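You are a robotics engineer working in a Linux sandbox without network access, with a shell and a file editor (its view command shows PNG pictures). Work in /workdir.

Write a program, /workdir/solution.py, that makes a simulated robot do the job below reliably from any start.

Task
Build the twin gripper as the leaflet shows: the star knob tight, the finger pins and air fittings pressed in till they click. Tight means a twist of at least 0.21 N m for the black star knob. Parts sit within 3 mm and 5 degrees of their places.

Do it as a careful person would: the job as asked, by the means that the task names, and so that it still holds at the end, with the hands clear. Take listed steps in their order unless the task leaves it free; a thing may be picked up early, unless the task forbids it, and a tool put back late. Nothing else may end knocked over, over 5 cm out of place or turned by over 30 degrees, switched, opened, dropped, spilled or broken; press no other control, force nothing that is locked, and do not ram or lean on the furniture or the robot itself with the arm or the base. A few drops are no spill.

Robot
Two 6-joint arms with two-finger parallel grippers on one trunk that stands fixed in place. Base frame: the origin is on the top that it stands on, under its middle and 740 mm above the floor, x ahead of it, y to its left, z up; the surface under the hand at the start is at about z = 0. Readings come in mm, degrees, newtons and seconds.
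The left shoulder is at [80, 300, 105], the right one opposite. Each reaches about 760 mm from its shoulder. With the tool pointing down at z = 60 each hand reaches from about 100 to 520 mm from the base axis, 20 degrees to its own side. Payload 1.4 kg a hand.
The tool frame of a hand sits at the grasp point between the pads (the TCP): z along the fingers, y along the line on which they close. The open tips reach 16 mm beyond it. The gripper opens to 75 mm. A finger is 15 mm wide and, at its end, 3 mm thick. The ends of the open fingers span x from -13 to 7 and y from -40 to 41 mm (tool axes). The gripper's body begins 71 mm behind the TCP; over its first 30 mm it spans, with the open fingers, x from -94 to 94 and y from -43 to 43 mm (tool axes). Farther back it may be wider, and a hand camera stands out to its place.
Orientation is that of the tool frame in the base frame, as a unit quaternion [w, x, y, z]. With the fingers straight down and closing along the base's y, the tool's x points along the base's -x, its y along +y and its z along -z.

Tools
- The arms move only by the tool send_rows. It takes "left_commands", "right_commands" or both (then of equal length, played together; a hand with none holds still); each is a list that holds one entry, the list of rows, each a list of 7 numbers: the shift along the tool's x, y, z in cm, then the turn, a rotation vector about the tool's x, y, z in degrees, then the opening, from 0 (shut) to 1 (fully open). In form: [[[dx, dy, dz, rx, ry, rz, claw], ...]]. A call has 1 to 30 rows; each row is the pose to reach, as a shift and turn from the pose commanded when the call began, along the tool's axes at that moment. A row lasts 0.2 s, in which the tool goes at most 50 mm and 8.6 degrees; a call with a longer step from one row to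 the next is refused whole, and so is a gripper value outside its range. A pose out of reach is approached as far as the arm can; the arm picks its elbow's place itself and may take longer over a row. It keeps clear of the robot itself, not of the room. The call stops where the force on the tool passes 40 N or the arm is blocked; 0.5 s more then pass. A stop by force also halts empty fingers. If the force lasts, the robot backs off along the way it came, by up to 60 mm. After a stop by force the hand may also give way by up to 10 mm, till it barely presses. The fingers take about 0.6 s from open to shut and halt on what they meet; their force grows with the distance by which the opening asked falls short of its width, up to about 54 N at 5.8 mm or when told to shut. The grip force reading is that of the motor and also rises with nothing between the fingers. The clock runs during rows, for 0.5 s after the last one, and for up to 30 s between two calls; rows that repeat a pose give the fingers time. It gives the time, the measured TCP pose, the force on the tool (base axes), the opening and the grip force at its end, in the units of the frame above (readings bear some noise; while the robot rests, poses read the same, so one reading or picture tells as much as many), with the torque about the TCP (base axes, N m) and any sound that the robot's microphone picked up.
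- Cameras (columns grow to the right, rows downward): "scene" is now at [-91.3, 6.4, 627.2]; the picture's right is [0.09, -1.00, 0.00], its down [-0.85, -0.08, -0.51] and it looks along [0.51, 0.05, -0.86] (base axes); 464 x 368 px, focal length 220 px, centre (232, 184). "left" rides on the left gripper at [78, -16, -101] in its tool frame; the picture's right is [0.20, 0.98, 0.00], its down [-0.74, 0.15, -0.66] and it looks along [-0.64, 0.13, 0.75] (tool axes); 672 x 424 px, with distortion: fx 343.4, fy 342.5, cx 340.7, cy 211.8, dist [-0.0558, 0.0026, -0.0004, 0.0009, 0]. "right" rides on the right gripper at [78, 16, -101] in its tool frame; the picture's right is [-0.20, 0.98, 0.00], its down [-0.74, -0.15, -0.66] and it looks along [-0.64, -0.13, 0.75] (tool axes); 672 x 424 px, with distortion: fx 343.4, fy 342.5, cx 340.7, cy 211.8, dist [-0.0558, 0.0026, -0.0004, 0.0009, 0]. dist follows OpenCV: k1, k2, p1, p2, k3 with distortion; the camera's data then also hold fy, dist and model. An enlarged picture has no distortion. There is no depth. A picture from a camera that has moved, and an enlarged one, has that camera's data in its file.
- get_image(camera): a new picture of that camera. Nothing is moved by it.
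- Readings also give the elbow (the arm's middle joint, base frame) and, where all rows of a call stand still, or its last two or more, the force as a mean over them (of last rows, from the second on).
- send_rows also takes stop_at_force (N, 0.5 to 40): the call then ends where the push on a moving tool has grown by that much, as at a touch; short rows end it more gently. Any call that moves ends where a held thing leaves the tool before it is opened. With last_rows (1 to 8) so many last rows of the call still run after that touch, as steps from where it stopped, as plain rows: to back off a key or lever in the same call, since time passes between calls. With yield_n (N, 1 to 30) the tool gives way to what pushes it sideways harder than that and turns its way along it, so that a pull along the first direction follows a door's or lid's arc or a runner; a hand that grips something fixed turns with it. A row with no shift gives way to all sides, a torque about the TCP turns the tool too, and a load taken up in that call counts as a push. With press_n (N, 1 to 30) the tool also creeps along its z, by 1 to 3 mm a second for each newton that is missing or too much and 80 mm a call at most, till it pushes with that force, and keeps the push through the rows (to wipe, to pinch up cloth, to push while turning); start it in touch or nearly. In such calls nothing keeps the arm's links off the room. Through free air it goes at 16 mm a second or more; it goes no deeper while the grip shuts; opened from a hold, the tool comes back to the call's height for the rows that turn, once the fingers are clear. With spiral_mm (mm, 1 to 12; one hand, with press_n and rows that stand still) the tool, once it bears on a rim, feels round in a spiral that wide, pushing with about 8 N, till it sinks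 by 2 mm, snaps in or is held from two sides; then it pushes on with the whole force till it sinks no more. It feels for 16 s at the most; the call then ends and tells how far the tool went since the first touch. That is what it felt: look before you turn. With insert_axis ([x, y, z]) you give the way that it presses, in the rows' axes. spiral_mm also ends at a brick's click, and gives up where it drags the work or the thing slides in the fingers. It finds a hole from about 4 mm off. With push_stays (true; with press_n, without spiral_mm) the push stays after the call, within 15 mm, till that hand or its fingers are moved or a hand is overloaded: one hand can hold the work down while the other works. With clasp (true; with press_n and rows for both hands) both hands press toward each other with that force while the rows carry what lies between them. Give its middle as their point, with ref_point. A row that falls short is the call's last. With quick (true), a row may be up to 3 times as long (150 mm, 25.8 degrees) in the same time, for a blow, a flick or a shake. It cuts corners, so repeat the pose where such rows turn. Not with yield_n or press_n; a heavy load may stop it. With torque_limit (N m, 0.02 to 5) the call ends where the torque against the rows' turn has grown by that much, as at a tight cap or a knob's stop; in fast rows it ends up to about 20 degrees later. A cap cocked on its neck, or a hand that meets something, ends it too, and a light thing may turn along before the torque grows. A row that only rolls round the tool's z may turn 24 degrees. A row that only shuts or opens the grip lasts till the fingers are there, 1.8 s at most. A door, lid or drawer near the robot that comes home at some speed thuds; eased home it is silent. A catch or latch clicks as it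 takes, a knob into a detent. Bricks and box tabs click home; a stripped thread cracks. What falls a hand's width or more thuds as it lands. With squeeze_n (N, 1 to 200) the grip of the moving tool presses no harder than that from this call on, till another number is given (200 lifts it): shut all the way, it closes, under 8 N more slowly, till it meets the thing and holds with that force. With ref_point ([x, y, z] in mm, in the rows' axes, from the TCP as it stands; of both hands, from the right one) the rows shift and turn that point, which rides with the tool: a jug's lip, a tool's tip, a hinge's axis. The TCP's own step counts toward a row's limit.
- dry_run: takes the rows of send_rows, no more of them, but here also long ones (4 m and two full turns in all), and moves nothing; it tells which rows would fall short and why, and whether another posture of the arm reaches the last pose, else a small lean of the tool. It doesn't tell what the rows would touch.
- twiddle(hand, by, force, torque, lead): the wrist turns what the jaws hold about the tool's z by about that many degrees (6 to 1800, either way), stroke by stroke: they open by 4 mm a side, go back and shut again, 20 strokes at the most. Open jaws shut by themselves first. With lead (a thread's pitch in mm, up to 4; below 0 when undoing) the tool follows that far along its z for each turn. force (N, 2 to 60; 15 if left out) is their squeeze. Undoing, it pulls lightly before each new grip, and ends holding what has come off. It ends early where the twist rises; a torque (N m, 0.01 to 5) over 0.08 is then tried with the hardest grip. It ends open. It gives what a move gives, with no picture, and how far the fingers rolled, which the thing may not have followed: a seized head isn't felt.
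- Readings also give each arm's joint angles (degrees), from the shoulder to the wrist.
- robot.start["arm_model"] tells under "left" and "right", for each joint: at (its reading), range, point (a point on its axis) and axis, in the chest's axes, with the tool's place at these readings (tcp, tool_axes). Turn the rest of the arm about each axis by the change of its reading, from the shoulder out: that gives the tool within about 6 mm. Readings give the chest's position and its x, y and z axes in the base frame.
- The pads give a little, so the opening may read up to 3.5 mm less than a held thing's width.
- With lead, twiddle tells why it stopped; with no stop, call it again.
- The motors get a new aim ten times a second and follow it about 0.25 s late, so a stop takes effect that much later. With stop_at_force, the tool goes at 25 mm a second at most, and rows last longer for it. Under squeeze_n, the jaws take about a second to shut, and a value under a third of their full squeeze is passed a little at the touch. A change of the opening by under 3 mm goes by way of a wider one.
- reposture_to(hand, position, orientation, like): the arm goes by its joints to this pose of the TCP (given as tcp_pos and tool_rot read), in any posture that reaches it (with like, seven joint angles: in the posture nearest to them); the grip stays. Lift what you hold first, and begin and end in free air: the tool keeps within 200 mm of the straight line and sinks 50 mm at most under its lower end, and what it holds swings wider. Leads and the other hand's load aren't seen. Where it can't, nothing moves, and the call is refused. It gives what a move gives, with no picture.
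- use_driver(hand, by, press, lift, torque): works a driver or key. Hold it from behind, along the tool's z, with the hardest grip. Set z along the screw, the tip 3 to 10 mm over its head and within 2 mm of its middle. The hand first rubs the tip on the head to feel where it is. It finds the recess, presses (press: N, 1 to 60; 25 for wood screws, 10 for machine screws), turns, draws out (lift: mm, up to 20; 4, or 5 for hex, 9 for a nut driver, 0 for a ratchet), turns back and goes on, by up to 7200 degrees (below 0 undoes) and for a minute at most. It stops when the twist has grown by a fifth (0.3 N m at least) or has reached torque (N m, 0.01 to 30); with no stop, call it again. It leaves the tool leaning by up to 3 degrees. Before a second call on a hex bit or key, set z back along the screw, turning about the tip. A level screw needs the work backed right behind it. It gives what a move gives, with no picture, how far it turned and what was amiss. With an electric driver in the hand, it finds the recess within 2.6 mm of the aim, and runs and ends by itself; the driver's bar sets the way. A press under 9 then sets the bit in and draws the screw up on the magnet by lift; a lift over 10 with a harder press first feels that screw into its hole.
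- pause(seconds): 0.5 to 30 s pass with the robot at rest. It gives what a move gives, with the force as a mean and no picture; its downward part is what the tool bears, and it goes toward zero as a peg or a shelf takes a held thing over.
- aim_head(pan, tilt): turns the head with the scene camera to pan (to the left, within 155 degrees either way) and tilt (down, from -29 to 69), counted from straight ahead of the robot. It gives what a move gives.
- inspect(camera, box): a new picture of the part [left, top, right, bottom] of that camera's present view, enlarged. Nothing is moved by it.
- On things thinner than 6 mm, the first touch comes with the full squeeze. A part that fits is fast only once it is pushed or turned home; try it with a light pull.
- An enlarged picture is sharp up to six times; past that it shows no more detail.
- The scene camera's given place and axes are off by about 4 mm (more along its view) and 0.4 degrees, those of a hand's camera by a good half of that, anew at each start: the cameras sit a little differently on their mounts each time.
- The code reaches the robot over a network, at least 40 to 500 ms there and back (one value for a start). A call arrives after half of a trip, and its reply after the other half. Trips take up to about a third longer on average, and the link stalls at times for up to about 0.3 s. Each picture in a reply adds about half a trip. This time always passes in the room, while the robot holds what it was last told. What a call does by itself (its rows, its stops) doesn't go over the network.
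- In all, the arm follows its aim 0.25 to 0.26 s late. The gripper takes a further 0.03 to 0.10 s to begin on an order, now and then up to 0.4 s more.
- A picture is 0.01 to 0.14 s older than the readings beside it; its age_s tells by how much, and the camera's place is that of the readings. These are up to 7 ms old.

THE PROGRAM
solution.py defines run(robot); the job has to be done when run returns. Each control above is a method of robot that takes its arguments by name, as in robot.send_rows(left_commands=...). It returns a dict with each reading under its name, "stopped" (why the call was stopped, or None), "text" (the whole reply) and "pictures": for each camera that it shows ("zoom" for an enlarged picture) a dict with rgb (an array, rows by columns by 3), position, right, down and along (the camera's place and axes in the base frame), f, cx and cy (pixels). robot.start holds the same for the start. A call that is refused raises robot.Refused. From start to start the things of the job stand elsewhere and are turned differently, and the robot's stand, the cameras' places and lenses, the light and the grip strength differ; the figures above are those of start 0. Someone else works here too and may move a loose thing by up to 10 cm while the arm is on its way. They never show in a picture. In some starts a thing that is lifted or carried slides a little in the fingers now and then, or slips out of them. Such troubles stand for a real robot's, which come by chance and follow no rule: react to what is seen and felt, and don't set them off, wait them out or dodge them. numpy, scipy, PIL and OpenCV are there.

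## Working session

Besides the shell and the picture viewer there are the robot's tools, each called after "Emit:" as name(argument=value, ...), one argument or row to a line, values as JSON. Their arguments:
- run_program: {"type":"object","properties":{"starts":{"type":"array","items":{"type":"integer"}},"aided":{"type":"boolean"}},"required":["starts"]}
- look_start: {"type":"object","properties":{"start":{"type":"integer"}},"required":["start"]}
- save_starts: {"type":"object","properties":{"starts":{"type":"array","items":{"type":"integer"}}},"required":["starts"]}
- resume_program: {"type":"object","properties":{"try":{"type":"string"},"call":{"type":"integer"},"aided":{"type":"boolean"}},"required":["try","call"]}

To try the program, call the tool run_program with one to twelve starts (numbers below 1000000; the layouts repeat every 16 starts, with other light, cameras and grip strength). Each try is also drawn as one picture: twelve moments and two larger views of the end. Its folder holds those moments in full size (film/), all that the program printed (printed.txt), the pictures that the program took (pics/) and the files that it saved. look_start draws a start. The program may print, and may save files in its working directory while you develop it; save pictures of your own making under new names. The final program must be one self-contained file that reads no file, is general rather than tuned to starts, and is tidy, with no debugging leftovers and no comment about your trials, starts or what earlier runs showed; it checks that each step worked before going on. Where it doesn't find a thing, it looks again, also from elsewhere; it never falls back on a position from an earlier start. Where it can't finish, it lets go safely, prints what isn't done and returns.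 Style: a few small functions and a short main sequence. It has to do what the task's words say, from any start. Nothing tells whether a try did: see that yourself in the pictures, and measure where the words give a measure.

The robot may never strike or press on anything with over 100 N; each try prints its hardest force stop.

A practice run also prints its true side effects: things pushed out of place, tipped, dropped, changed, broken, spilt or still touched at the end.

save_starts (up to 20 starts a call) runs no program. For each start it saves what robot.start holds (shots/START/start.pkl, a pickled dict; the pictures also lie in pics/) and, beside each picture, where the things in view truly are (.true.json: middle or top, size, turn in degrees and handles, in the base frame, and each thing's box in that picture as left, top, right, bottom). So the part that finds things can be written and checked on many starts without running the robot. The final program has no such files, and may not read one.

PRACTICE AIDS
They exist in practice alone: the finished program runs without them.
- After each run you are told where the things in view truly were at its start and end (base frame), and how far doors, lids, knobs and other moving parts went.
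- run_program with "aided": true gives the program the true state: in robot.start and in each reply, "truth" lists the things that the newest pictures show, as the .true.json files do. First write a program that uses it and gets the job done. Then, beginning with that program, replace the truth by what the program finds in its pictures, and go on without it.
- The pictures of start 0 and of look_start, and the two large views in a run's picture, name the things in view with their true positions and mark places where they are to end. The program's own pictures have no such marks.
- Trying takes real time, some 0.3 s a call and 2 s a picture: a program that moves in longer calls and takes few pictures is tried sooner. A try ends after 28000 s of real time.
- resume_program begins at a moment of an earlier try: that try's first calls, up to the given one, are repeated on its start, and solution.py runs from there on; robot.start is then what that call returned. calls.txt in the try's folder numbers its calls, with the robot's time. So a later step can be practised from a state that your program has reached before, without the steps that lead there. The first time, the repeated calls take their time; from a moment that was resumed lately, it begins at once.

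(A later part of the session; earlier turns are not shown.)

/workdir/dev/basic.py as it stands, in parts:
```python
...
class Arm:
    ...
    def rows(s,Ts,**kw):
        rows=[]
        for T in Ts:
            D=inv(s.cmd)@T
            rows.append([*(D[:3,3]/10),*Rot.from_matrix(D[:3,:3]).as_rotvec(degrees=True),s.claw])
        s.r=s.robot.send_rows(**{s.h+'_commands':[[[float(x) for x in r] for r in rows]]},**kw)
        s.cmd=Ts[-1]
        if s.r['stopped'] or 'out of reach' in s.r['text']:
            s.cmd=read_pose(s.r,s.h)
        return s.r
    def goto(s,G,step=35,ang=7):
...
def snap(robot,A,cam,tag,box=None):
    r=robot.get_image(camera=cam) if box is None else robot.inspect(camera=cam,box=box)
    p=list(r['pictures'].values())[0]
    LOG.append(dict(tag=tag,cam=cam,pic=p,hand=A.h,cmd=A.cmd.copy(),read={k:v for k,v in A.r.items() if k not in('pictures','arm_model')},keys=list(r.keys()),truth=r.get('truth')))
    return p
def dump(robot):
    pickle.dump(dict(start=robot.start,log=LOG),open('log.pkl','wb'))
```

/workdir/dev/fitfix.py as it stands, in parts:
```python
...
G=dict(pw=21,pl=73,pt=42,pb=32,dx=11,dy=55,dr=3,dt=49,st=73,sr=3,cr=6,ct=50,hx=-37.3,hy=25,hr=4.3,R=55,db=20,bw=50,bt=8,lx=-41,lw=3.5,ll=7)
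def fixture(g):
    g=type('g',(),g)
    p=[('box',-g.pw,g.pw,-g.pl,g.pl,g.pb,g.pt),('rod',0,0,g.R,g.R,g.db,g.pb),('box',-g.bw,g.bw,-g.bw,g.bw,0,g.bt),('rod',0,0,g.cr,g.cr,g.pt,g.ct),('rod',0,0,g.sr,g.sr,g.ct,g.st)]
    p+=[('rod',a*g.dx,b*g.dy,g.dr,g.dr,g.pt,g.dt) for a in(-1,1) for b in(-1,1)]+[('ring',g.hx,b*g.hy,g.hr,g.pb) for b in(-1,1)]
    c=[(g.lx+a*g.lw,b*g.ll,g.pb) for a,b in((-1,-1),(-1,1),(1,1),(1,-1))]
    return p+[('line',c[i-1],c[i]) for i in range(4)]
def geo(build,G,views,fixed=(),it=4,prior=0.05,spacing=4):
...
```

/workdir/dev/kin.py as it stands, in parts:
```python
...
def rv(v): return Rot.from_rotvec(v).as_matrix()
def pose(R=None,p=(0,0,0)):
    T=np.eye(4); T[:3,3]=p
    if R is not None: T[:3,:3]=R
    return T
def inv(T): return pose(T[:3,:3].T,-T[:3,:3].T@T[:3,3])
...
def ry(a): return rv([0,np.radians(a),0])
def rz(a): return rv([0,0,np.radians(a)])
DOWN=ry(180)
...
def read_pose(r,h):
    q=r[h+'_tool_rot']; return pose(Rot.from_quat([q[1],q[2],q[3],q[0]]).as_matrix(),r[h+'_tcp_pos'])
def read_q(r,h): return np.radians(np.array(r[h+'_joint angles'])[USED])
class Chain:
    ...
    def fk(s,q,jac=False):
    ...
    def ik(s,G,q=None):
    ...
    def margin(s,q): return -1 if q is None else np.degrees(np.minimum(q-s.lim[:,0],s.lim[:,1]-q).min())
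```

View /workdir/pics/a.png

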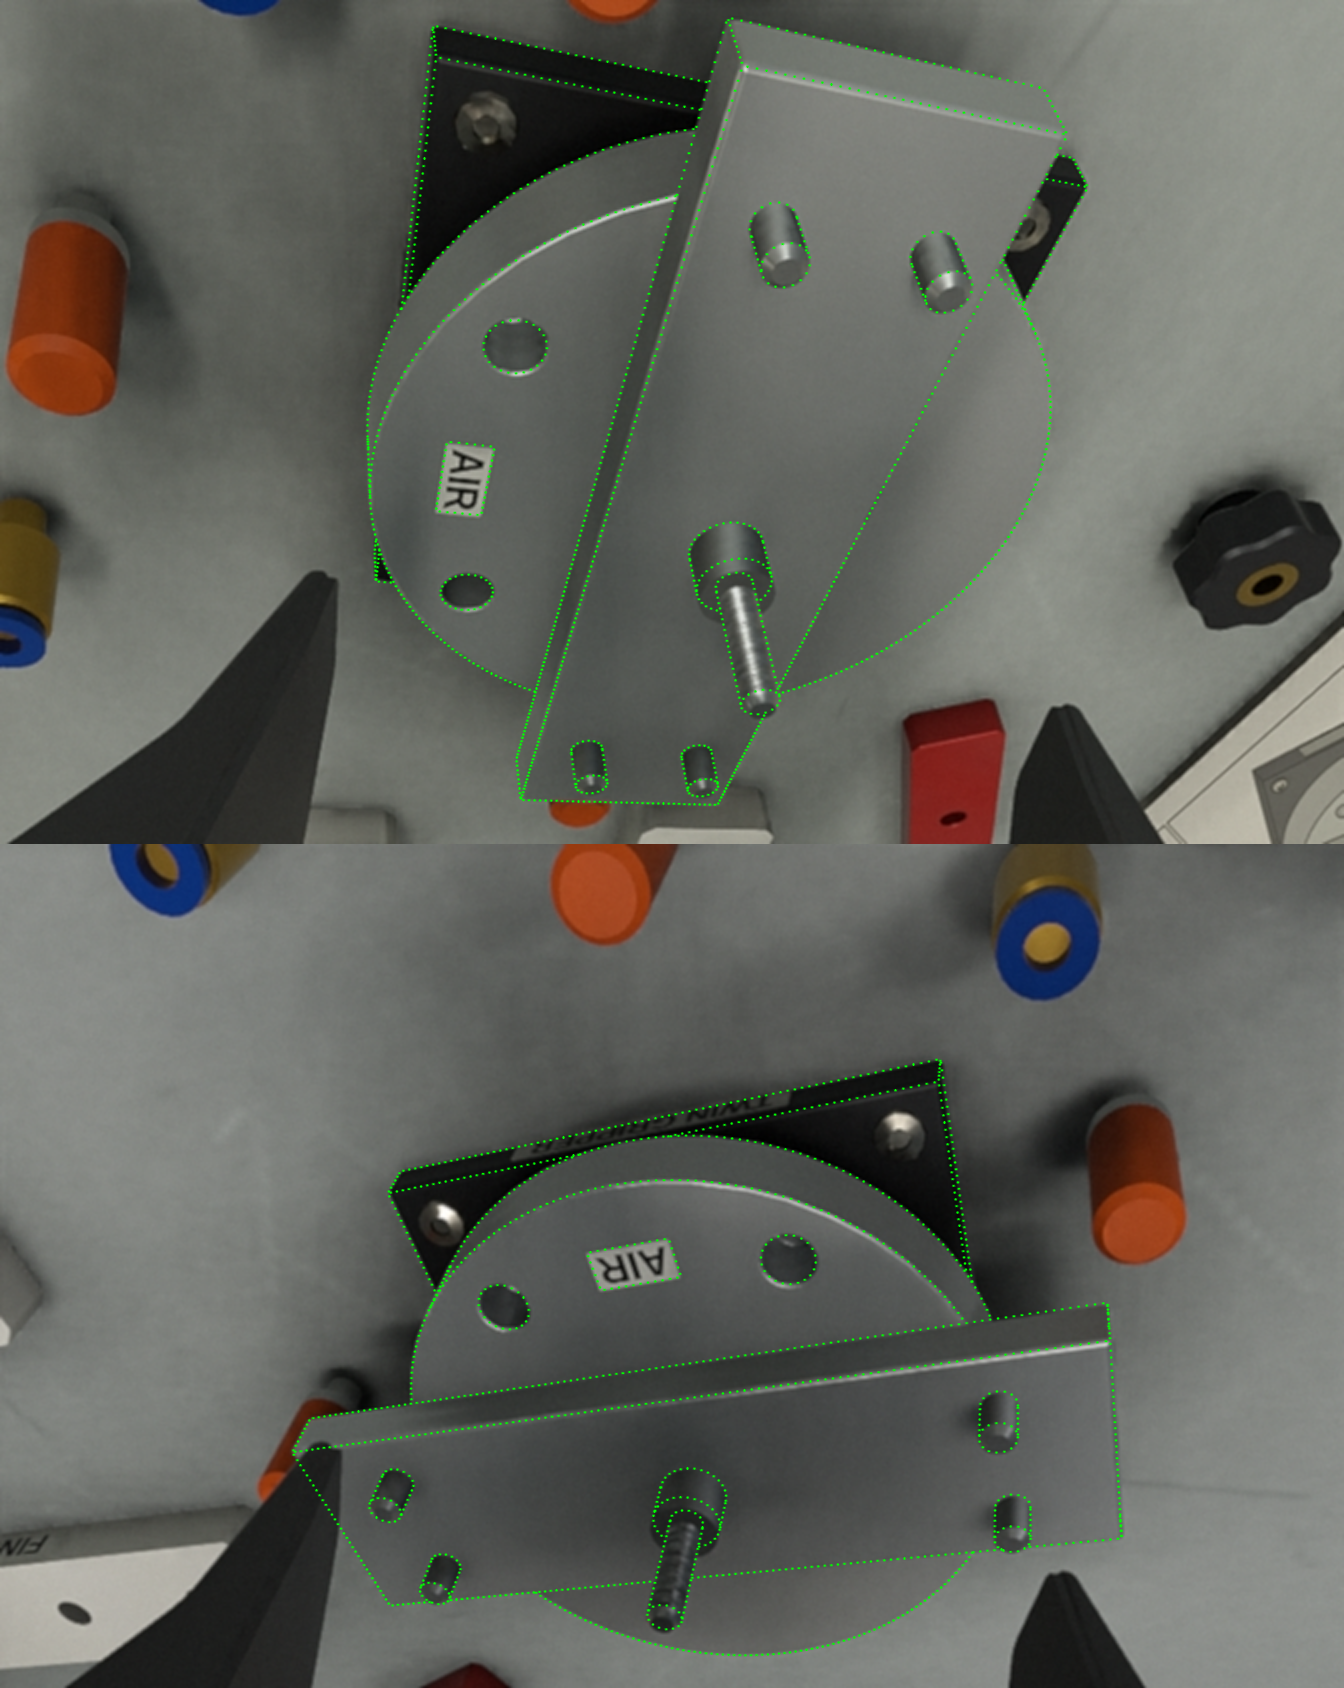

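```bash
cd /workdir; sed -i 's/^G=dict.*/G=dict(pw=20.7,pl=72.6,pt=41.85,pb=32,dx=11,dy=55,dr=2.97,dt=49.85,st=72.4,sr=2.93,cr=5.97,ct=49.5,hx=-37.05,hy=25,hr=4.37,R=54.75,db=18.35,bw=49.5,bt=8.1,lx=-40.8,lw=3.54,ll=7.03)/; s/it=25)/it=1)/; s/g.bw,0,g.bt/g.bw,0.45,g.bt/' dev/fitfix.py; python3 dev/fitfix.py; cat > dev/armerr.py <<'E'
import sys; sys.path.insert(0,'dev')
from kin import *
import pickle
from scipy.optimize import least_squares
np.set_printoptions(linewidth=200,suppress=True,precision=1)
V=pickle.load(open('dev/fixviews.pkl','rb'))
F=pose(rz(.38),[281,70.2,0])
def d6(A,B): return np.r_[A[:3,3]-B[:3,3],Rot.from_matrix(A[:3,:3]@B[:3,:3].T).as_rotvec(degrees=True)]
for st in(0,16):
    start=pickle.load(open(f'runs/004_start{st}/log.pkl','rb'))['start']
    e=[e for e in V if e['st']==st and e['l']['tag']=='fix'][0]; print('scene',d6(F@inv(e['T']),e['Tr']), d6(e['Tr']@e['T'],F))
    for h in('left','right'):
        C=Chain(start,h); print(st,h)
        for e in V:
            if e['st']!=st or e['l']['cam']!=h: continue
            r=e['l']['read']; Tt=read_pose(r,h); X=inv(Tt)@e['Tr']; true=F@inv(e['T'])@inv(X); q=read_q(r,h)
            dq=np.degrees(C.ik(true,q)-C.ik(Tt,q))
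            if st==0 or h=='left' and 0: print(e['l']['tag'].ljust(8),round(e['q'],2),np.degrees(q).round(),'dq',dq,'d',d6(true,Tt),'cmd',np.degrees(C.ik(e['l']['cmd'],q)-q))
E
python3 dev/armerr.py
```

```text
{'pw': 20.7, 'pl': 72.58, 'pt': 41.87, 'pb': 31.98, 'dx': 10.99, 'dy': 55.0, 'dr': 2.97, 'dt': 49.82, 'st': 72.37, 'sr': 2.92, 'cr': 5.97, 'ct': 49.48, 'hx': -37.06, 'hy': 24.98, 'hr': 4.37, 'R': 54.74, 'db': 18.36, 'bw': 49.48, 'bt': 8.12, 'lx': -40.79, 'lw': 3.54, 'll': 7.03}
scene [-7.3 -6.7  6.1  0.5 -0.3  0.2] [ 4.3  0.1 -8.7 -0.5  0.3 -0.2]
0 left
left0    0.34 [  45.  -11.  106.   69.   86. -101.] dq [ 2.8 -1.8  1.4 -2.6  2.1  2.4] d [-3.6 -7.8  4.7 -1.2 -2.9  0.1] cmd [ 0.   0.1  0.3 -0.4 -0.2 -0.4]
left1    0.31 [ 54.  -9. 119.  55.  96. -93.] dq [ 2.8 -1.3  1.1 -2.3  1.9  2.5] d [-4.6 -8.7  4.3 -1.6 -2.6  0.2] cmd [ 0.2  0.2 -0.1  0.3  0.2  0.3]
left1z   0.26 [ 54.  -9. 119.  55.  96. -93.] dq [ 2.8 -1.6  1.5 -2.7  1.8  2.6] d [-5.  -8.5  3.7 -1.9 -2.6  0.2] cmd [ 0.2  0.2 -0.1  0.3  0.2  0.3]
left2    0.31 [ 40. -13. 116.  57.  80. -76.] dq [ 3.  -1.8  1.3 -2.6  2.3  2.2] d [-2.9 -8.6  4.7 -0.8 -3.  -0.1] cmd [-0.1 -0.1 -0.2 -0.1 -0.   0.3]
left3    0.3 [ 49.   0.  99.  73.  89. -67.] dq [ 2.6 -1.6  1.7 -3.   1.8  2.4] d [-3.6 -9.4  1.6 -1.4 -2.9  0. ] cmd [ 0.   0.3 -0.6  0.2  0.1  0.2]
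left4    0.25 [ 40.  -9. 110.  64.  87. -46.] dq [ 2.8 -2.   1.7 -3.   2.1  2.2] d [-2.4 -9.   2.4 -1.1 -3.2 -0.1] cmd [-0.3  0.1 -0.5  0.4 -0.2  0.2]
left5    0.26 [ 48. -10. 116.  57.  89. -39.] dq [ 2.6 -1.1  0.7 -2.2  2.   2.3] d [-2.1 -9.1  3.2 -1.2 -2.6  0.2] cmd [ 0.  -0.2  0.5 -0.4  0.1  0.1]
left5z   0.27 [ 48. -10. 116.  57.  89. -39.] dq [ 2.7 -1.7  1.4 -2.8  2.1  2.3] d [-2.6 -8.9  2.6 -1.5 -2.9  0.2] cmd [ 0.  -0.2  0.5 -0.4  0.1  0.1]
left6    0.24 [ 51.   2. 104.  62.  97.  -6.] dq [ 2.1 -1.1  1.1 -2.5  1.6  1.9] d [-1.9 -9.5  0.9 -1.5 -2.6  0.1] cmd [ 0.2  0.6 -0.5  0.2  0.3  0.4]
left7    0.25 [ 42. -10. 113.  62.  86. -14.] dq [ 2.7 -1.8  1.4 -2.7  2.   2.2] d [-1.8 -8.8  1.8 -1.1 -3.1 -0.1] cmd [-0.2 -0.2  0.4 -0.2 -0.1 -0.2]
left8    0.3 [48. 16. 88. 74. 95. 21.] dq [ 1.5 -1.5  2.  -3.3  1.1  1.4] d [-0.8 -8.3 -1.7 -1.5 -2.7 -0.1] cmd [ 0.4  0.2 -0.2  0.1  0.1  0.5]
left9    0.3 [ 42.  -4. 106.  68.  84.  16.] dq [ 2.3 -1.6  1.2 -2.7  1.6  1.8] d [-1.  -8.6  0.6 -1.1 -3.  -0.2] cmd [-0.1 -0.  -0.3  0.3  0.  -0.2]
left9z   0.28 [ 42.  -4. 106.  68.  84.  16.] dq [ 2.6 -1.8  1.5 -3.   2.   2.2] d [-1.7 -8.9  0.3 -1.  -3.3 -0.1] cmd [-0.1 -0.  -0.3  0.3  0.  -0.2]
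left10   0.32 [56.  5. 90. 80. 98. 60.] dq [ 1.9 -0.4  0.5 -2.2  1.1  1.8] d [ -1.3 -10.6  -0.4  -1.5  -2.1   0.1] cmd [ 0.3  0.5 -0.7  0.5  0.2  0.5]
left11   0.34 [ 56.  -4. 100.  75.  99.  60.] dq [ 2.  -0.5  0.3 -1.9  1.1  1.8] d [ -1.6 -10.1   1.9  -1.7  -2.    0. ] cmd [ 0.3  0.1  0.2 -0.3  0.5  0.3]
left12   0.33 [ 44. -20. 121.  56.  89.  78.] dq [ 2.6 -1.6  0.9 -2.1  2.2  1.8] d [-1.8 -7.   4.1 -1.1 -2.8 -0. ] cmd [-0.4  0.1  0.  -0.2 -0.2 -0.1]
left13   0.31 [ 47.  -5. 107.  67.  94.  80.] dq [ 2.1 -1.4  1.2 -2.5  1.7  1.9] d [-0.9 -7.8  1.7 -1.3 -2.9  0.1] cmd [-0.1  0.3 -0.5  0.3  0.3  0.2]
left13z  0.39 [ 47.  -5. 107.  67.  94.  80.] dq [ 2.4 -1.7  1.6 -2.7  2.1  2.2] d [-1.6 -7.8  1.3 -1.2 -3.2  0.1] cmd [-0.1  0.3 -0.5  0.3  0.3  0.2]
left14   0.33 [ 46.   5. 102.  70.  98. 104.] dq [ 2.4 -1.7  1.8 -2.7  1.8  2. ] d [-2.8 -8.2  1.3 -1.  -3.2 -0.2] cmd [-0.4  0.3 -0.2 -0.  -0.1  0.3]
left15   0.3 [ 45.  10.  97.  72.  94. 104.] dq [ 2.2 -1.8  2.1 -3.1  2.   2. ] d [-2.  -7.7  0.2 -0.9 -3.4 -0.1] cmd [-0.1  0.6 -0.5 -0.1 -0.4 -0.2]
0 right
right0   0.35 [51. 12. 98. 52. 87. 93.] dq [ 1.7 -0.4 -0.1 -0.2  2.3  2.9] d [-2.4  5.2  2.3 -0.2 -1.3 -1.8] cmd [ 0.2  0.2  0.3 -0.4  0.1  0.2]
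right1   0.33 [55. 26. 77. 68. 90. 96.] dq [ 1.4  0.3 -0.7  0.1  2.   3. ] d [-1.5  6.   0.2 -0.5 -1.5 -1.9] cmd [ 0.1  0.4 -0.4  0.   0.1  0.2]
right1z  0.27 [55. 26. 77. 68. 90. 96.] dq [ 1.4  0.2 -0.5 -0.2  2.   3. ] d [-1.6  6.   0.1 -0.4 -1.5 -1.8] cmd [ 0.1  0.4 -0.4  0.   0.1  0.2]
right2   0.34 [ 62.   5. 101.  52.  95.  73.] dq [ 1.4 -0.2  0.2 -0.1  1.5  2.9] d [-3.8  3.6  0.4  0.2 -0.5 -1.9] cmd [ 0.3 -0.5  0.3 -0.1  0.3 -0.3]
right3   0.36 [58.  7. 96. 57. 89. 69.] dq [ 1.7 -0.3  0.2 -0.1  1.8  3. ] d [-5.   4.1  0.8 -0.1 -0.7 -1.8] cmd [-0.3  0.4 -0.6  0.6 -0.3 -0.3]
right4   0.31 [58. 11. 98. 47. 92. 40.] dq [ 1.5 -1.1  1.5 -0.8  1.7  2.7] d [-6.8  1.1 -0.6  0.2 -0.7 -1.7] cmd [-0.3  0.3  0.  -0.   0.  -0.5]
right5   0.34 [57. 21. 74. 75. 83. 38.] dq [ 1.4 -1.1  1.4 -0.8  1.7  2.8] d [-6.1  1.5 -0.5 -0.5 -1.1 -1.7] cmd [-0.4  0.3 -0.1 -0.1 -0.3 -0.5]
right5z  0.4 [57. 21. 74. 75. 83. 38.] dq [ 1.7 -1.4  1.9 -1.2  2.2  3. ] d [-6.9  1.5 -1.  -0.5 -1.6 -1.6] cmd [-0.4  0.3 -0.1 -0.1 -0.3 -0.5]
right6   0.29 [ 60.   7. 102.  48.  97.  12.] dq [ 1.1 -1.1  1.5 -0.4  1.7  2.7] d [-5.8 -1.8 -0.5  0.1 -0.6 -2. ] cmd [-0.1 -0.5  0.7 -0.6 -0.  -0.7]
right7   0.34 [52. 18. 80. 71. 81.  3.] dq [ 1.1 -1.6  2.  -0.9  1.8  2.5] d [-5.9 -1.7  0.1 -0.6 -1.1 -1.6] cmd [-0.1  0.4 -0.8  0.4 -0.2 -0.1]
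right8   0.38 [ 55.  10.  91.  58.  84. -23.] dq [ 0.7 -2.   2.6 -1.3  1.8  2.2] d [-4.3 -5.3 -0.9 -0.1 -1.  -2. ] cmd [-0.1 -0.5  0.3 -0.2 -0.1 -0.6]
right9   0.29 [ 65.  14.  94.  51.  96. -15.] dq [ 0.8 -1.7  2.5 -1.3  1.6  2.2] d [-5.  -4.5 -1.2  0.3 -0.9 -1.8] cmd [ 0.2  0.3 -0.4  0.4  0.2  0. ]
right9z  0.35 [ 65.  14.  94.  51.  96. -15.] dq [ 1.  -1.8  2.8 -1.5  1.8  2.3] d [-5.3 -4.6 -1.4  0.4 -1.1 -1.8] cmd [ 0.2  0.3 -0.4  0.4  0.2  0. ]
right10  0.37 [ 56.  24.  75.  71.  83. -53.] dq [ 0.5 -1.8  2.7 -1.5  1.9  1.8] d [-1.9 -5.5  0.2 -0.5 -1.5 -1.6] cmd [-0.1  0.3 -0.3 -0.   0.  -0.2]
right11  0.37 [ 62.  20.  80.  67.  97. -47.] dq [ 0.5 -1.8  2.6 -1.5  1.7  1.9] d [-2.4 -5.3  0.8  0.3 -1.5 -1.7] cmd [-0.1 -0.4  0.5 -0.3 -0.   0.1]
right12  0.35 [ 62.   5. 107.  44.  90. -77.] dq [ 0.3 -1.5  1.7 -0.8  1.7  1.5] d [-0.1 -6.7  1.4  0.1 -1.1 -1.8] cmd [-0.1 -0.7  0.5 -0.3 -0.1 -0.2]
right13  0.41 [ 55.  15.  84.  67.  87. -84.] dq [-0.1 -1.2  1.5 -0.9  1.3  1.4] d [ 0.9 -5.6  1.4 -0.  -1.1 -1.7] cmd [-0.1 -0.2  0.2  0.  -0.1 -0.2]
right13z 0.33 [ 55.  15.  84.  67.  87. -84.] dq [-0.2 -1.4  1.8 -1.1  1.1  1.2] d [ 1.2 -5.9  1.3  0.1 -1.1 -1.6] cmd [-0.1 -0.2  0.2  0.  -0.1 -0.2]
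right14  0.41 [ 64.  30.  70.  76.  92. -99.] dq [-0.5 -0.7  1.  -0.9  0.9  1.4] d [ 5.1 -4.6  1.1  0.2 -1.  -1.9] cmd [-0.3  0.2 -0.4  0.1  0.1 -0.8]
right15  0.35 [  62.   12.   98.   48.   92. -102.] dq [-0.3 -1.   1.3 -1.   0.6  1.3] d [ 2.2 -5.   0.9  0.6 -0.4 -1.8] cmd [-0.3 -0.7  0.6 -0.3  0.  -0.6]
scene [-0.5 -5.  -0.7  0.3 -0.4  0.5] [-3.7 -1.7 -2.5 -0.3  0.4 -0.5]
16 left
16 right
```

```bash
cd /workdir; cat > dev/armerr2.py <<'E'
import sys; sys.path.insert(0,'dev')
from kin import *
import pickle
from scipy.optimize import least_squares
np.set_printoptions(linewidth=200,suppress=True,precision=2)
V=pickle.load(open('dev/fixviews.pkl','rb'))
def d6(A,B): return np.r_[A[:3,3]-B[:3,3],Rot.from_matrix(A[:3,:3]@B[:3,:3].T).as_rotvec(degrees=True)]
def E(x): return pose(rv(np.radians(x[3:])),x[:3])
def grav(C,q):
    T,J,P,W=C.fk(q,True)
    m=[(1,(P[1]+P[2])/2,1.4),(2,(P[2]+P[3])/2,1.0),(3,P[4],.45),(4,(P[4]+P[5])/2,.4),(5,T[:3,3]-T[:3,2]*100,.7)]
    return np.array([sum(np.dot(W[j],np.cross((p-P[j])/1000,[0,0,-9.81*w])) for k,p,w in m if k>=j) for j in range(6)])
for mode in(0,1):
  for st in(0,16):
    start=pickle.load(open(f'runs/004_start{st}/log.pkl','rb'))['start']
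    D=[]
    for i,h in enumerate(('left','right')):
        C=Chain(start,h)
        for e in V:
            if e['st']!=st or e['l']['cam']!=h: continue
            r=e['l']['read']; Tt=read_pose(r,h); q=read_q(r,h); D.append((i,C,q,Tt,inv(Tt)@e['Tr'],e['T'],grav(C,q),e['l']['tag']))
    def res(x):
        F=pose(rz(x[2]),[x[0],x[1],0]); out=[]
        for i,C,q,Tt,X,T,g,_ in D:
            p=x[3+18*i:][:18]
            W=C.fk(q+np.radians(p[:6]+mode*p[12:]*g))@inv(C.fk(q))@Tt@X@E(p[6:12])
            A=W@T@pose(None,[0,0,40]); B=F@pose(None,[0,0,40])
            out+=list(d6(A,B)*[2,2,2,4,4,4])
        for i in(0,1): out+=list(x[3+18*i:][:18]/np.r_[[3]*6,[3]*3,[.3]*3,[1]*6])
        return np.array(out)
    r=least_squares(res,np.r_[281,70,0,np.zeros(36)],loss='soft_l1')
    print(mode,st,r.x[:3]);print(r.x[3:].reshape(2,18)); R=r.fun[:-36].reshape(-1,6)/[2,2,2,4,4,4]; print('rms',R.std(0),'max',np.abs(R).max(0))
print(np.array([d[6] for d in D[::5]]))
E
python3 dev/armerr2.py
```

```text
0 0 [290.1   67.4   -0.92]
[[ 0.98  0.04 -0.22 -2.7   1.06 -0.53 -0.66 -0.18  1.23 -0.06 -0.01  0.02  0.   -0.    0.    0.    0.   -0.  ]
 [-0.6   0.1   0.34 -0.94  1.44  2.14  1.33 -2.46 -5.45 -0.08 -0.13 -0.13  0.    0.    0.    0.    0.    0.  ]]
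rms [0.48 0.44 0.43 0.14 0.29 0.14] max [1.55 1.28 1.   0.35 0.64 0.42]
0 16 [290.92  66.98  -0.92]
[[ 1.14  0.12 -0.3  -2.81  1.07 -0.32 -1.03 -2.61 -0.07 -0.05  0.17  0.21  0.   -0.   -0.   -0.   -0.   -0.  ]
 [-0.62  0.21  0.2  -0.83  1.46  2.13 -0.08 -0.67 -0.75 -0.14 -0.3  -0.19  0.    0.    0.    0.    0.    0.  ]]
rms [0.48 0.46 0.55 0.21 0.34 0.16] max [1.18 1.02 1.65 0.56 0.84 0.53]
1 0 [288.97  67.97  -0.85]
[[ 1.1  -0.51 -0.13 -2.69  1.09 -0.36 -0.63 -0.37  1.47 -0.03  0.01  0.03  0.    0.05  0.02  0.2   0.02  0.37]
 [-0.41 -0.42 -0.17 -0.83  1.47  2.25  1.22 -3.98 -4.1   0.11 -0.16 -0.15  0.    0.04  0.04  0.47  0.77 -0.12]]
rms [0.45 0.42 0.41 0.14 0.28 0.14] max [1.46 1.15 1.02 0.31 0.69 0.43]
1 16 [290.63  68.05  -0.81]
[[ 1.06 -0.35 -0.2  -2.79  1.08 -0.29 -1.   -3.01  0.29  0.01  0.19  0.22 -0.    0.04 -0.    0.25  0.18  0.64]
 [-0.49  0.13 -0.6  -0.68  1.49  2.13 -0.17 -2.07  0.42  0.04 -0.33 -0.19  0.    0.01  0.06  0.38  0.77 -0.22]]
rms [0.47 0.45 0.54 0.21 0.32 0.16] max [1.2  1.05 1.72 0.55 0.79 0.54]
[[ 0.    4.22  5.78  0.76 -0.25  0.09]
 [ 0.    4.32  5.53  0.47 -0.18  0.04]
 [ 0.    7.39  5.11  0.04  0.06  0.02]
 [ 0.    3.05  5.9   0.83  0.28 -0.12]
 [ 0.    7.51  5.82  0.77  0.31 -0.1 ]
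 [ 0.    7.32  5.76  0.7   0.16 -0.07]
 [ 0.    7.05  5.65  0.58 -0.05  0.01]
 [ 0.    6.6   5.87  0.85 -0.27  0.12]]
```

```bash
cd /workdir
cat > dev/exp2.py <<'E'
def look(robot,A,P,tag,yaws,zoom=3):
    by=300 if A.h=='left' else -300
    az=np.degrees(np.arctan2(P[1]-by,P[0]-60))
    for k,(yaw,tilt) in enumerate(yaws):
        R=rz(az)@ry(-tilt)@rz(yaw)@DOWN
        d=R@np.array([-np.sin(np.radians(27)),0,np.cos(np.radians(27))])
        for dist in range(170,300,10):
            cam=np.array(P)-d*dist; G=pose(R,cam-R@[78,0,-101])
            if G[2,3]>95: break
        if A.C.margin(A.C.ik(G))<1 or G[0,3]>400: continue
        A.goto(G)
        u=340; v=212-343*np.tan(np.radians(14))
        snap(robot,A,A.h,f'{tag}{k}',[u-336/zoom,max(0,v-212/zoom),u+336/zoom,max(0,v-212/zoom)+424/zoom])
def run(robot):
    L=Arm(robot,'left');R=Arm(robot,'right')
    Y=[(-100,5),(-50,5),(0,25),(50,5),(100,5),(0,0)]
    for A,by in((L,300),(R,-300)):
        A.goto(pose(DOWN,[260,by*.8,125]))
        for c in(1,.6,.2,0):
            A.claw=c; A.rows([A.cmd]*5); snap(robot,A,A.h,f'fing{A.h}{c}',[168,80,504,292])
        A.claw=1;A.rows([A.cmd]*3)
    look(robot,L,(265,334,25),'unitA',Y,2.5)
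    look(robot,L,(186,198,25),'unitB',Y,2.5)
    look(robot,L,(206,138,15),'fit',Y,4)
    look(robot,L,(409,53,10),'knob',Y,4)
    for k,(y,c) in enumerate([(0,1),(90,1),(50,1),(0,.1)]):
        L.claw=c;L.goto(pose(rz(-70)@ry(-85)@rz(y)@DOWN,[190,-20,380])); L.rows([L.cmd]*3)
        p=robot.start['pictures']['scene']; q=read_pose(L.r,'left')@[0,0,-40,1]; q=np.array([p['right'],p['down'],p['along']])@(q[:3]-p['position']); u,v=q[:2]/q[2]*p['f']+[p['cx'],p['cy']]
        snap(robot,L,'scene',f'hand{k}',[u-60,v-47.6,u+60,v+47.6])
    L.claw=1;L.goto(pose(ry(-20)@DOWN,[300,300,200]))
    look(robot,R,(155,-224,19),'pin',Y,4)
    look(robot,R,(389,-52,6),'bar',Y,2.2)
    look(robot,R,(250,-130,6),'hold',Y,1.5)
    dump(robot)
E
cat dev/kin.py dev/basic.py dev/exp2.py > solution.py
```

```text
(no output)
```

Emit:
run_program(
  starts=[0],
)

```text
start 0: the program crashed; ended at 65 s after 43 calls; force stops 0; side effects: none; picture: runs/005_start0/film.png
truly, at the start (base frame, mm): blue gripper unit middle [265.0, 334.0, 25.0], turned 36.0 degrees; blue gripper unit middle [186.0, 198.0, 25.0], turned 143.0 degrees; red clamp bar middle [389.0, -52.0, 6.0], turned -66.0 degrees; orange finger pin middle [185.0, 84.0, 19.0], turned 2.0 degrees; orange finger pin middle [155.0, -224.0, 19.0], turned -74.0 degrees; black star knob middle [409.0, 53.0, 10.0], turned -87.0 degrees; green lens middle [320.0, -425.0, 19.0], turned -90.0 degrees; yellow lamp unit middle [235.0, -340.0, 19.0], turned -90.0 degrees; red lamp unit middle [325.0, -510.0, 19.0], turned -90.0 degrees; leaflet middle [550.0, -56.0, 133.0], turned -93.0 degrees; black terminal base middle [230.0, -510.0, 15.0], turned -90.0 degrees; leaflet middle [549.0, -630.0, 133.0],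 turned -90.0 degrees; scrap tray middle [235.0, 630.0, 14.0], turned -90.0 degrees
truly, at the end (base frame, mm): blue gripper unit middle [186.0, 198.0, 25.0], turned 143.0 degrees; red clamp bar middle [389.0, -52.0, 6.0], turned -66.0 degrees; orange finger pin middle [244.0, 148.0, 19.0], turned -99.0 degrees; orange finger pin middle [185.0, 84.0, 19.0], turned 2.0 degrees; orange finger pin middle [155.0, -224.0, 19.0], turned -74.0 degrees; black star knob middle [409.0, 53.0, 10.0], turned -87.0 degrees; brass air fitting middle [206.0, 138.0, 15.0], turned 24.0 degrees; yellow lamp unit middle [235.0, -340.0, 19.0], turned -90.0 degrees; white top cap middle [225.0, -425.0, 9.0], turned -90.0 degrees; green lens middle [320.0, -425.0, 19.0], turned -90.0 degrees; black terminal base middle [230.0, -510.0, 15.0], turned -90.0 degrees; red lamp unit middle [325.0, -510.0, 19.0], turned -90.0 degrees; leaflet middle [550.0, -56.0, 133.0], turned -93.0 degrees
Traceback (most recent call last):
  File "solution.py", line 99, in run
    look(robot,L,(186,198,25),'unitB',Y,2.5)
    ~~~~^^^^^^^^^^^^^^^^^^^^^^^^^^^^^^^^^^^^
  File "solution.py", line 87, in look
    A.goto(G)
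    ~~~~~~^^^
  File "solution.py", line 67, in goto
    for k in range(0,len(Ts),18): s.rows(Ts[k:k+18])
                                  ~~~~~~^^^^^^^^^^^^
  File "solution.py", line 54, in rows
    s.r=s.robot.send_rows(**{s.h+'_commands':[[[float(x) for x in r] for r in rows]]},**kw)
        ~~~~~~~~~~~~~~~~~^^^^^^^^^^^^^^^^^^^^^^^^^^^^^^^^^^^^^^^^^^^^^^^^^^^^^^^^^^^^^^^^^^
Refused: row 1 steps farther than a row can; nothing moved
```

```bash
cd /workdir; cat > dev/show.py <<'E'
import pickle,sys,glob
from PIL import Image
def show(run,tags,out='pics/a.png',cols=2,scale=1):
    L=pickle.load(open(glob.glob(f'runs/{run}/log.pkl')[0],'rb'))['log']; d={l['tag']:l for l in L}
    if not tags: print(list(d)); return
    ims=[Image.fromarray(d[t]['pic']['rgb']) for t in tags if t in d]
    ims=[i.resize((int(i.width*scale),int(i.height*scale)),Image.LANCZOS) for i in ims]
    w=max(i.width for i in ims);h=max(i.height for i in ims)
    M=Image.new('RGB',(w*cols,h*((len(ims)+cols-1)//cols)))
    for k,i in enumerate(ims): M.paste(i,((k%cols)*w,(k//cols)*h))
    M.save(out)
if __name__=='__main__': show(sys.argv[1],sys.argv[5:],sys.argv[2],int(sys.argv[3]),float(sys.argv[4]))
E
python3 dev/show.py 005_start0 x 1 1; python3 dev/show.py 005_start0 pics/a.png 2 1 unitA0 unitA2 unitA4 unitB0 unitB2 unitB4;  python3 dev/show.py 005_start0 pics/b.png 2 1.4 hand0 hand1 hand2 hand3
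```

```text
Traceback (most recent call last):
  File "/workdir/dev/show.py", line 12, in <module>
    if __name__=='__main__': show(sys.argv[1],sys.argv[5:],sys.argv[2],int(sys.argv[3]),float(sys.argv[4]))
                             ~~~~^^^^^^^^^^^^^^^^^^^^^^^^^^^^^^^^^^^^^^^^^^^^^^^^^^^^^^^^^^^^^^^^^^^^^^^^^^
  File "/workdir/dev/show.py", line 4, in show
    L=pickle.load(open(glob.glob(f'runs/{run}/log.pkl')[0],'rb'))['log']; d={l['tag']:l for l in L}
                       ~~~~~~~~~~~~~~~~~~~~~~~~~~~~~~~~^^^
IndexError: list index out of range
Traceback (most recent call last):
  File "/workdir/dev/show.py", line 12, in <module>
    if __name__=='__main__': show(sys.argv[1],sys.argv[5:],sys.argv[2],int(sys.argv[3]),float(sys.argv[4]))
                             ~~~~^^^^^^^^^^^^^^^^^^^^^^^^^^^^^^^^^^^^^^^^^^^^^^^^^^^^^^^^^^^^^^^^^^^^^^^^^^
  File "/workdir/dev/show.py", line 4, in show
    L=pickle.load(open(glob.glob(f'runs/{run}/log.pkl')[0],'rb'))['log']; d={l['tag']:l for l in L}
                       ~~~~~~~~~~~~~~~~~~~~~~~~~~~~~~~~^^^
IndexError: list index out of range
Traceback (most recent call last):
  File "/workdir/dev/show.py", line 12, in <module>
    if __name__=='__main__': show(sys.argv[1],sys.argv[5:],sys.argv[2],int(sys.argv[3]),float(sys.argv[4]))
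                             ~~~~^^^^^^^^^^^^^^^^^^^^^^^^^^^^^^^^^^^^^^^^^^^^^^^^^^^^^^^^^^^^^^^^^^^^^^^^^^
  File "/workdir/dev/show.py", line 4, in show
    L=pickle.load(open(glob.glob(f'runs/{run}/log.pkl')[0],'rb'))['log']; d={l['tag']:l for l in L}
                       ~~~~~~~~~~~~~~~~~~~~~~~~~~~~~~~~^^^
IndexError: list index out of range
```

View /workdir/pics/a.png

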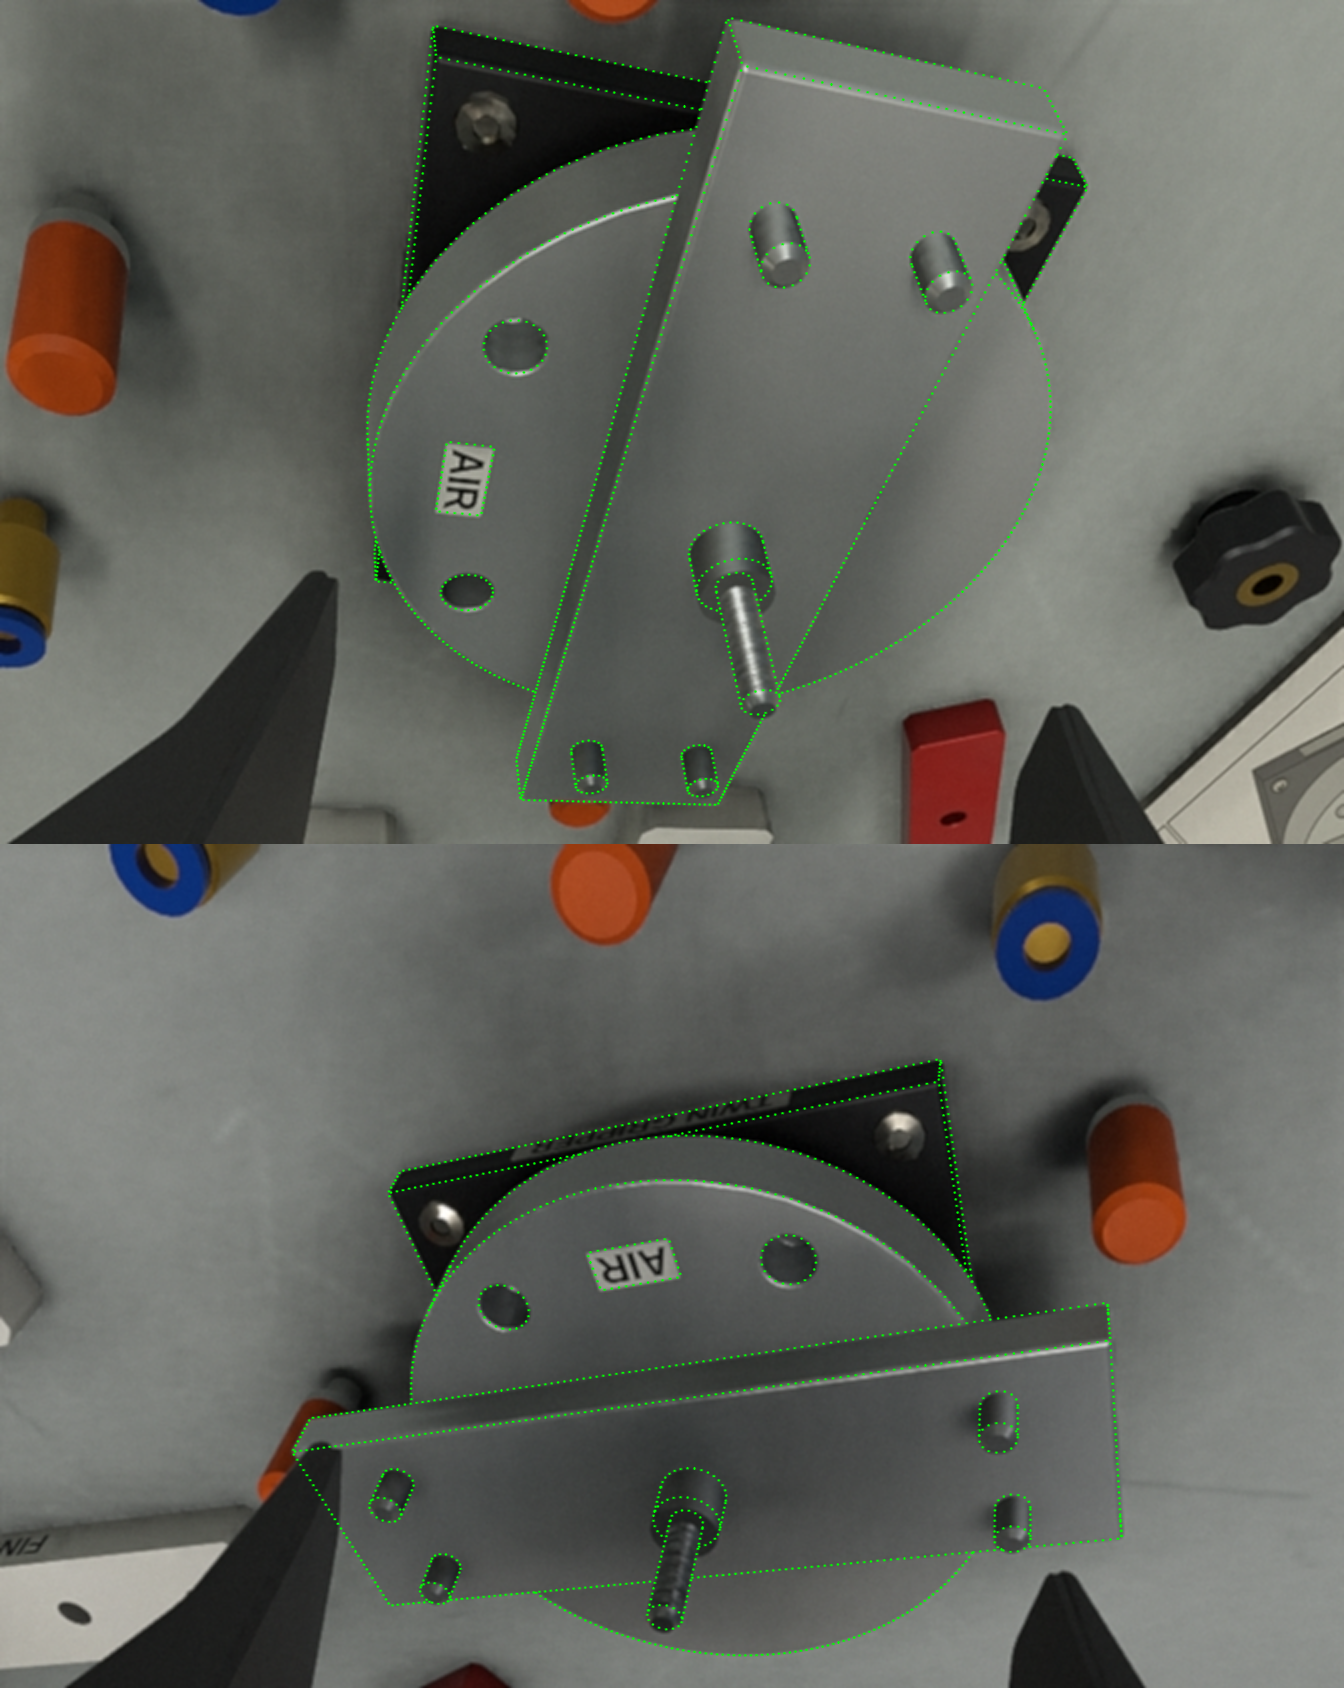

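View /workdir/pics/b.png

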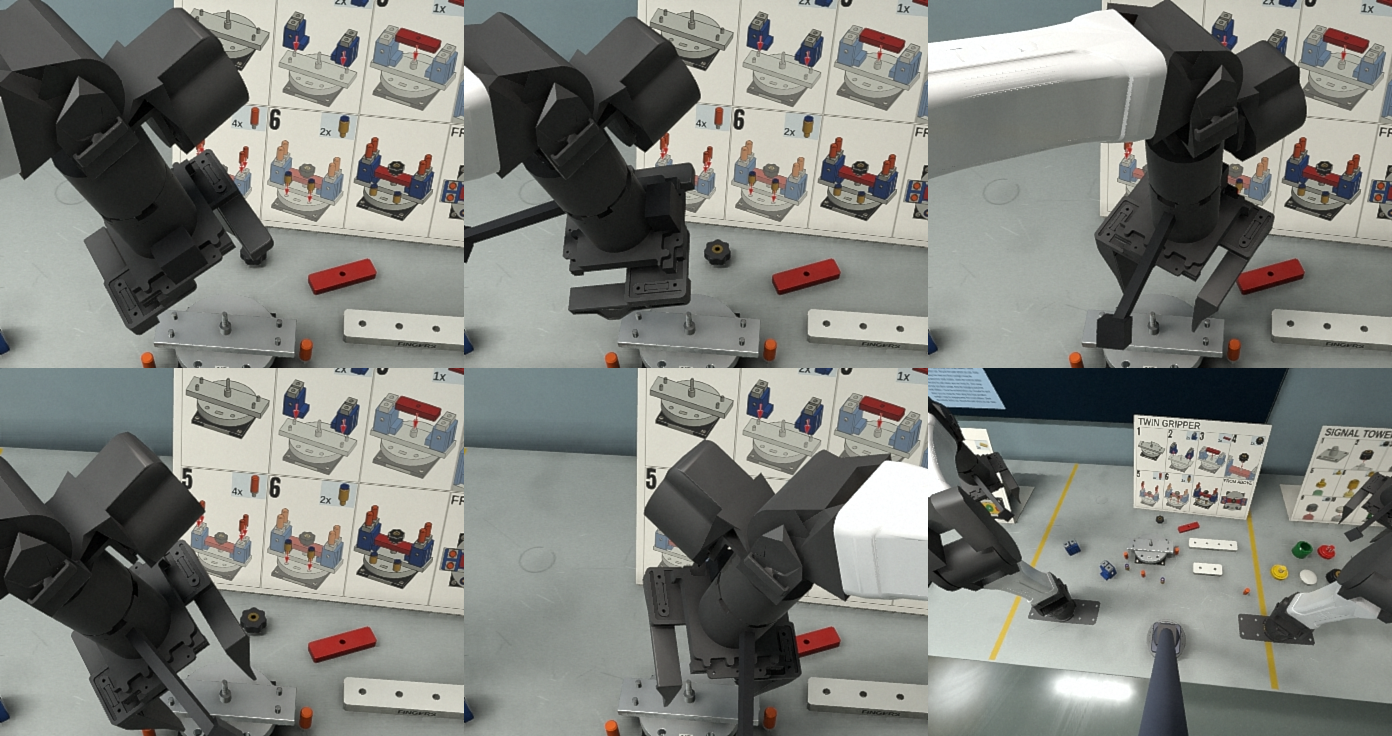

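```bash
cd /workdir; python3 - <<'E'
s=open('dev/basic.py').read()
s=s.replace("""            s.cmd=read_pose(s.r,s.h)
        return""","""            s.cmd=read_pose(s.r,s.h); s.short=True
            print(s.r['stopped'],[l for l in s.r['text'].split('\\n') if 'reach' in l],Ts[-1][:3,3].round(),s.r[s.h+'_tcp_pos'],s.r[s.h+'_joint angles'])
        return""").replace("        rows=[]\n","        rows=[]; s.short=False\n").replace("for k in range(0,len(Ts),18): s.rows(Ts[k:k+18])","""for k in range(0,len(Ts),18):
            s.rows(Ts[k:k+18])
            if s.short: break""")
open('dev/basic.py','w').write(s)
E
cat dev/kin.py dev/basic.py dev/exp2.py > solution.py; rm pics/*.png
```

```text
(no output)
```

Emit:
run_program(
  starts=[0],
)

```text
start 0: the program ran to its end; ended at 189 s after 114 calls; force stops 0; side effects: none; picture: runs/006_start0/film.png
truly, at the start (base frame, mm): blue gripper unit middle [265.0, 334.0, 25.0], turned 36.0 degrees; blue gripper unit middle [186.0, 198.0, 25.0], turned 143.0 degrees; red clamp bar middle [389.0, -52.0, 6.0], turned -66.0 degrees; orange finger pin middle [185.0, 84.0, 19.0], turned 2.0 degrees; orange finger pin middle [155.0, -224.0, 19.0], turned -74.0 degrees; black star knob middle [409.0, 53.0, 10.0], turned -87.0 degrees; green lens middle [320.0, -425.0, 19.0], turned -90.0 degrees; yellow lamp unit middle [235.0, -340.0, 19.0], turned -90.0 degrees; red lamp unit middle [325.0, -510.0, 19.0], turned -90.0 degrees; leaflet middle [550.0, -56.0, 133.0], turned -93.0 degrees; black terminal base middle [230.0, -510.0, 15.0], turned -90.0 degrees; leaflet middle [549.0, -630.0, 133.0], turned -90.0 degrees; scrap tray middle [235.0, 630.0, 14.0], turned -90.0 degrees
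truly, at the end (base frame, mm): blue gripper unit middle [265.0, 334.0, 25.0], turned 36.0 degrees; blue gripper unit middle [186.0, 198.0, 25.0], turned 143.0 degrees; red clamp bar middle [389.0, -52.0, 6.0], turned -66.0 degrees; orange finger pin middle [244.0, 148.0, 19.0], turned -99.0 degrees; orange finger pin middle [185.0, 84.0, 19.0], turned 2.0 degrees; orange finger pin middle [155.0, -224.0, 19.0], turned -74.0 degrees; black star knob middle [409.0, 53.0, 10.0], turned -87.0 degrees; brass air fitting middle [169.0, 23.0, 15.0], turned -32.0 degrees; brass air fitting middle [206.0, 138.0, 15.0], turned 24.0 degrees; yellow lamp unit middle [235.0, -340.0, 19.0], turned -90.0 degrees; white top cap middle [225.0, -425.0, 9.0], turned -90.0 degrees; green lens middle [320.0, -425.0, 19.0], turned -90.0 degrees; leaflet middle [550.0, -56.0, 133.0], turned -93.0 degrees; red lamp unit middle [325.0, -510.0, 19.0], turned -90.0 degrees; scrap tray middle [235.0, 630.0, 14.0], turned -90.0 degrees
None ["left hand out of reach, approached as far as the arm can: row 6 (row 6: the arm would meet the robot's body; short by 2.0 mm and 3.0 degrees)"] [214. 325.  96.] [218.9, 330.6, 100.4] [-6.9, -33.7, 0.0, 133.6, 61.4, 90.4, -13.4]
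None ["left hand out of reach, approached as far as the arm can: row 4 (row 4: the arm would meet the robot's body; short by 2.0 mm and 3.0 degrees)"] [146. 231.  96.] [164.5, 227.2, 102.0] [42.9, -38.3, 0.0, 134.6, 69.6, 89.9, -24.2]
None ["left hand out of reach, approached as far as the arm can: row 1 (row 1: the arm would meet the robot's body; short by 2.0 mm and 7.0 degrees)"] [168. 200. 101.] [164.6, 227.5, 101.9] [42.7, -38.3, 0.0, 134.6, 69.6, 89.8, -24.2]
None ["left hand out of reach, approached as far as the arm can: row 1 (row 1: the arm would meet the robot's body; short by 4.0 mm and 7.0 degrees)"] [170. 192. 102.] [164.5, 227.5, 101.9] [42.7, -38.3, 0.0, 134.7, 69.6, 89.8, -24.2]
None ["left hand out of reach, approached as far as the arm can: row 6 (row 6: the arm would meet the robot's body; short by 3.0 mm and 3.0 degrees)"] [161. 188.  98.] [172.1, 186.4, 101.3] [49.2, -34.0, 0.0, 133.5, 62.1, 90.0, -14.3]
None ["right hand out of reach, approached as far as the arm can: row 9 (row 9: the arm would meet the robot's body; short by 6.0 mm and 4.0 degrees)"] [ 144. -217.   96.] [151.0, -219.0, 101.5] [19.1, -39.3, 0.0, 135.9, 78.7, 88.6, 76.5]
None ["right hand out of reach, approached as far as the arm can: row 2 (row 2: the arm would meet the robot's body; short by 2.0 mm and 6.0 degrees)"] [ 137. -226.   95.] [145.3, -218.3, 100.2] [20.8, -38.8, 0.0, 136.0, 78.6, 88.5, 71.3]
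None ["right hand out of reach, approached as far as the arm can: row 1 (row 1: the arm would meet the robot's body; short by 6.0 mm and 7.0 degrees)"] [ 108. -261.   96.] [145.3, -218.3, 100.1] [20.8, -38.8, 0.0, 136.0, 78.6, 88.5, 71.4]
None ["right hand out of reach, approached as far as the arm can: row 1 (row 1: the arm would meet the robot's body; short by 5.0 mm and 7.0 degrees)"] [ 143. -245.   95.] [145.3, -218.3, 100.1] [20.8, -38.8, 0.0, 136.0, 78.6, 88.5, 71.4]
None ["right hand out of reach, approached as far as the arm can: row 6 (row 6: the arm would meet the robot's body; short by 6.0 mm and 8.0 degrees)"] [ 185. -212.  100.] [160.7, -197.7, 101.4] [27.3, -39.7, 0.0, 136.5, 78.5, 88.9, 110.0]
```

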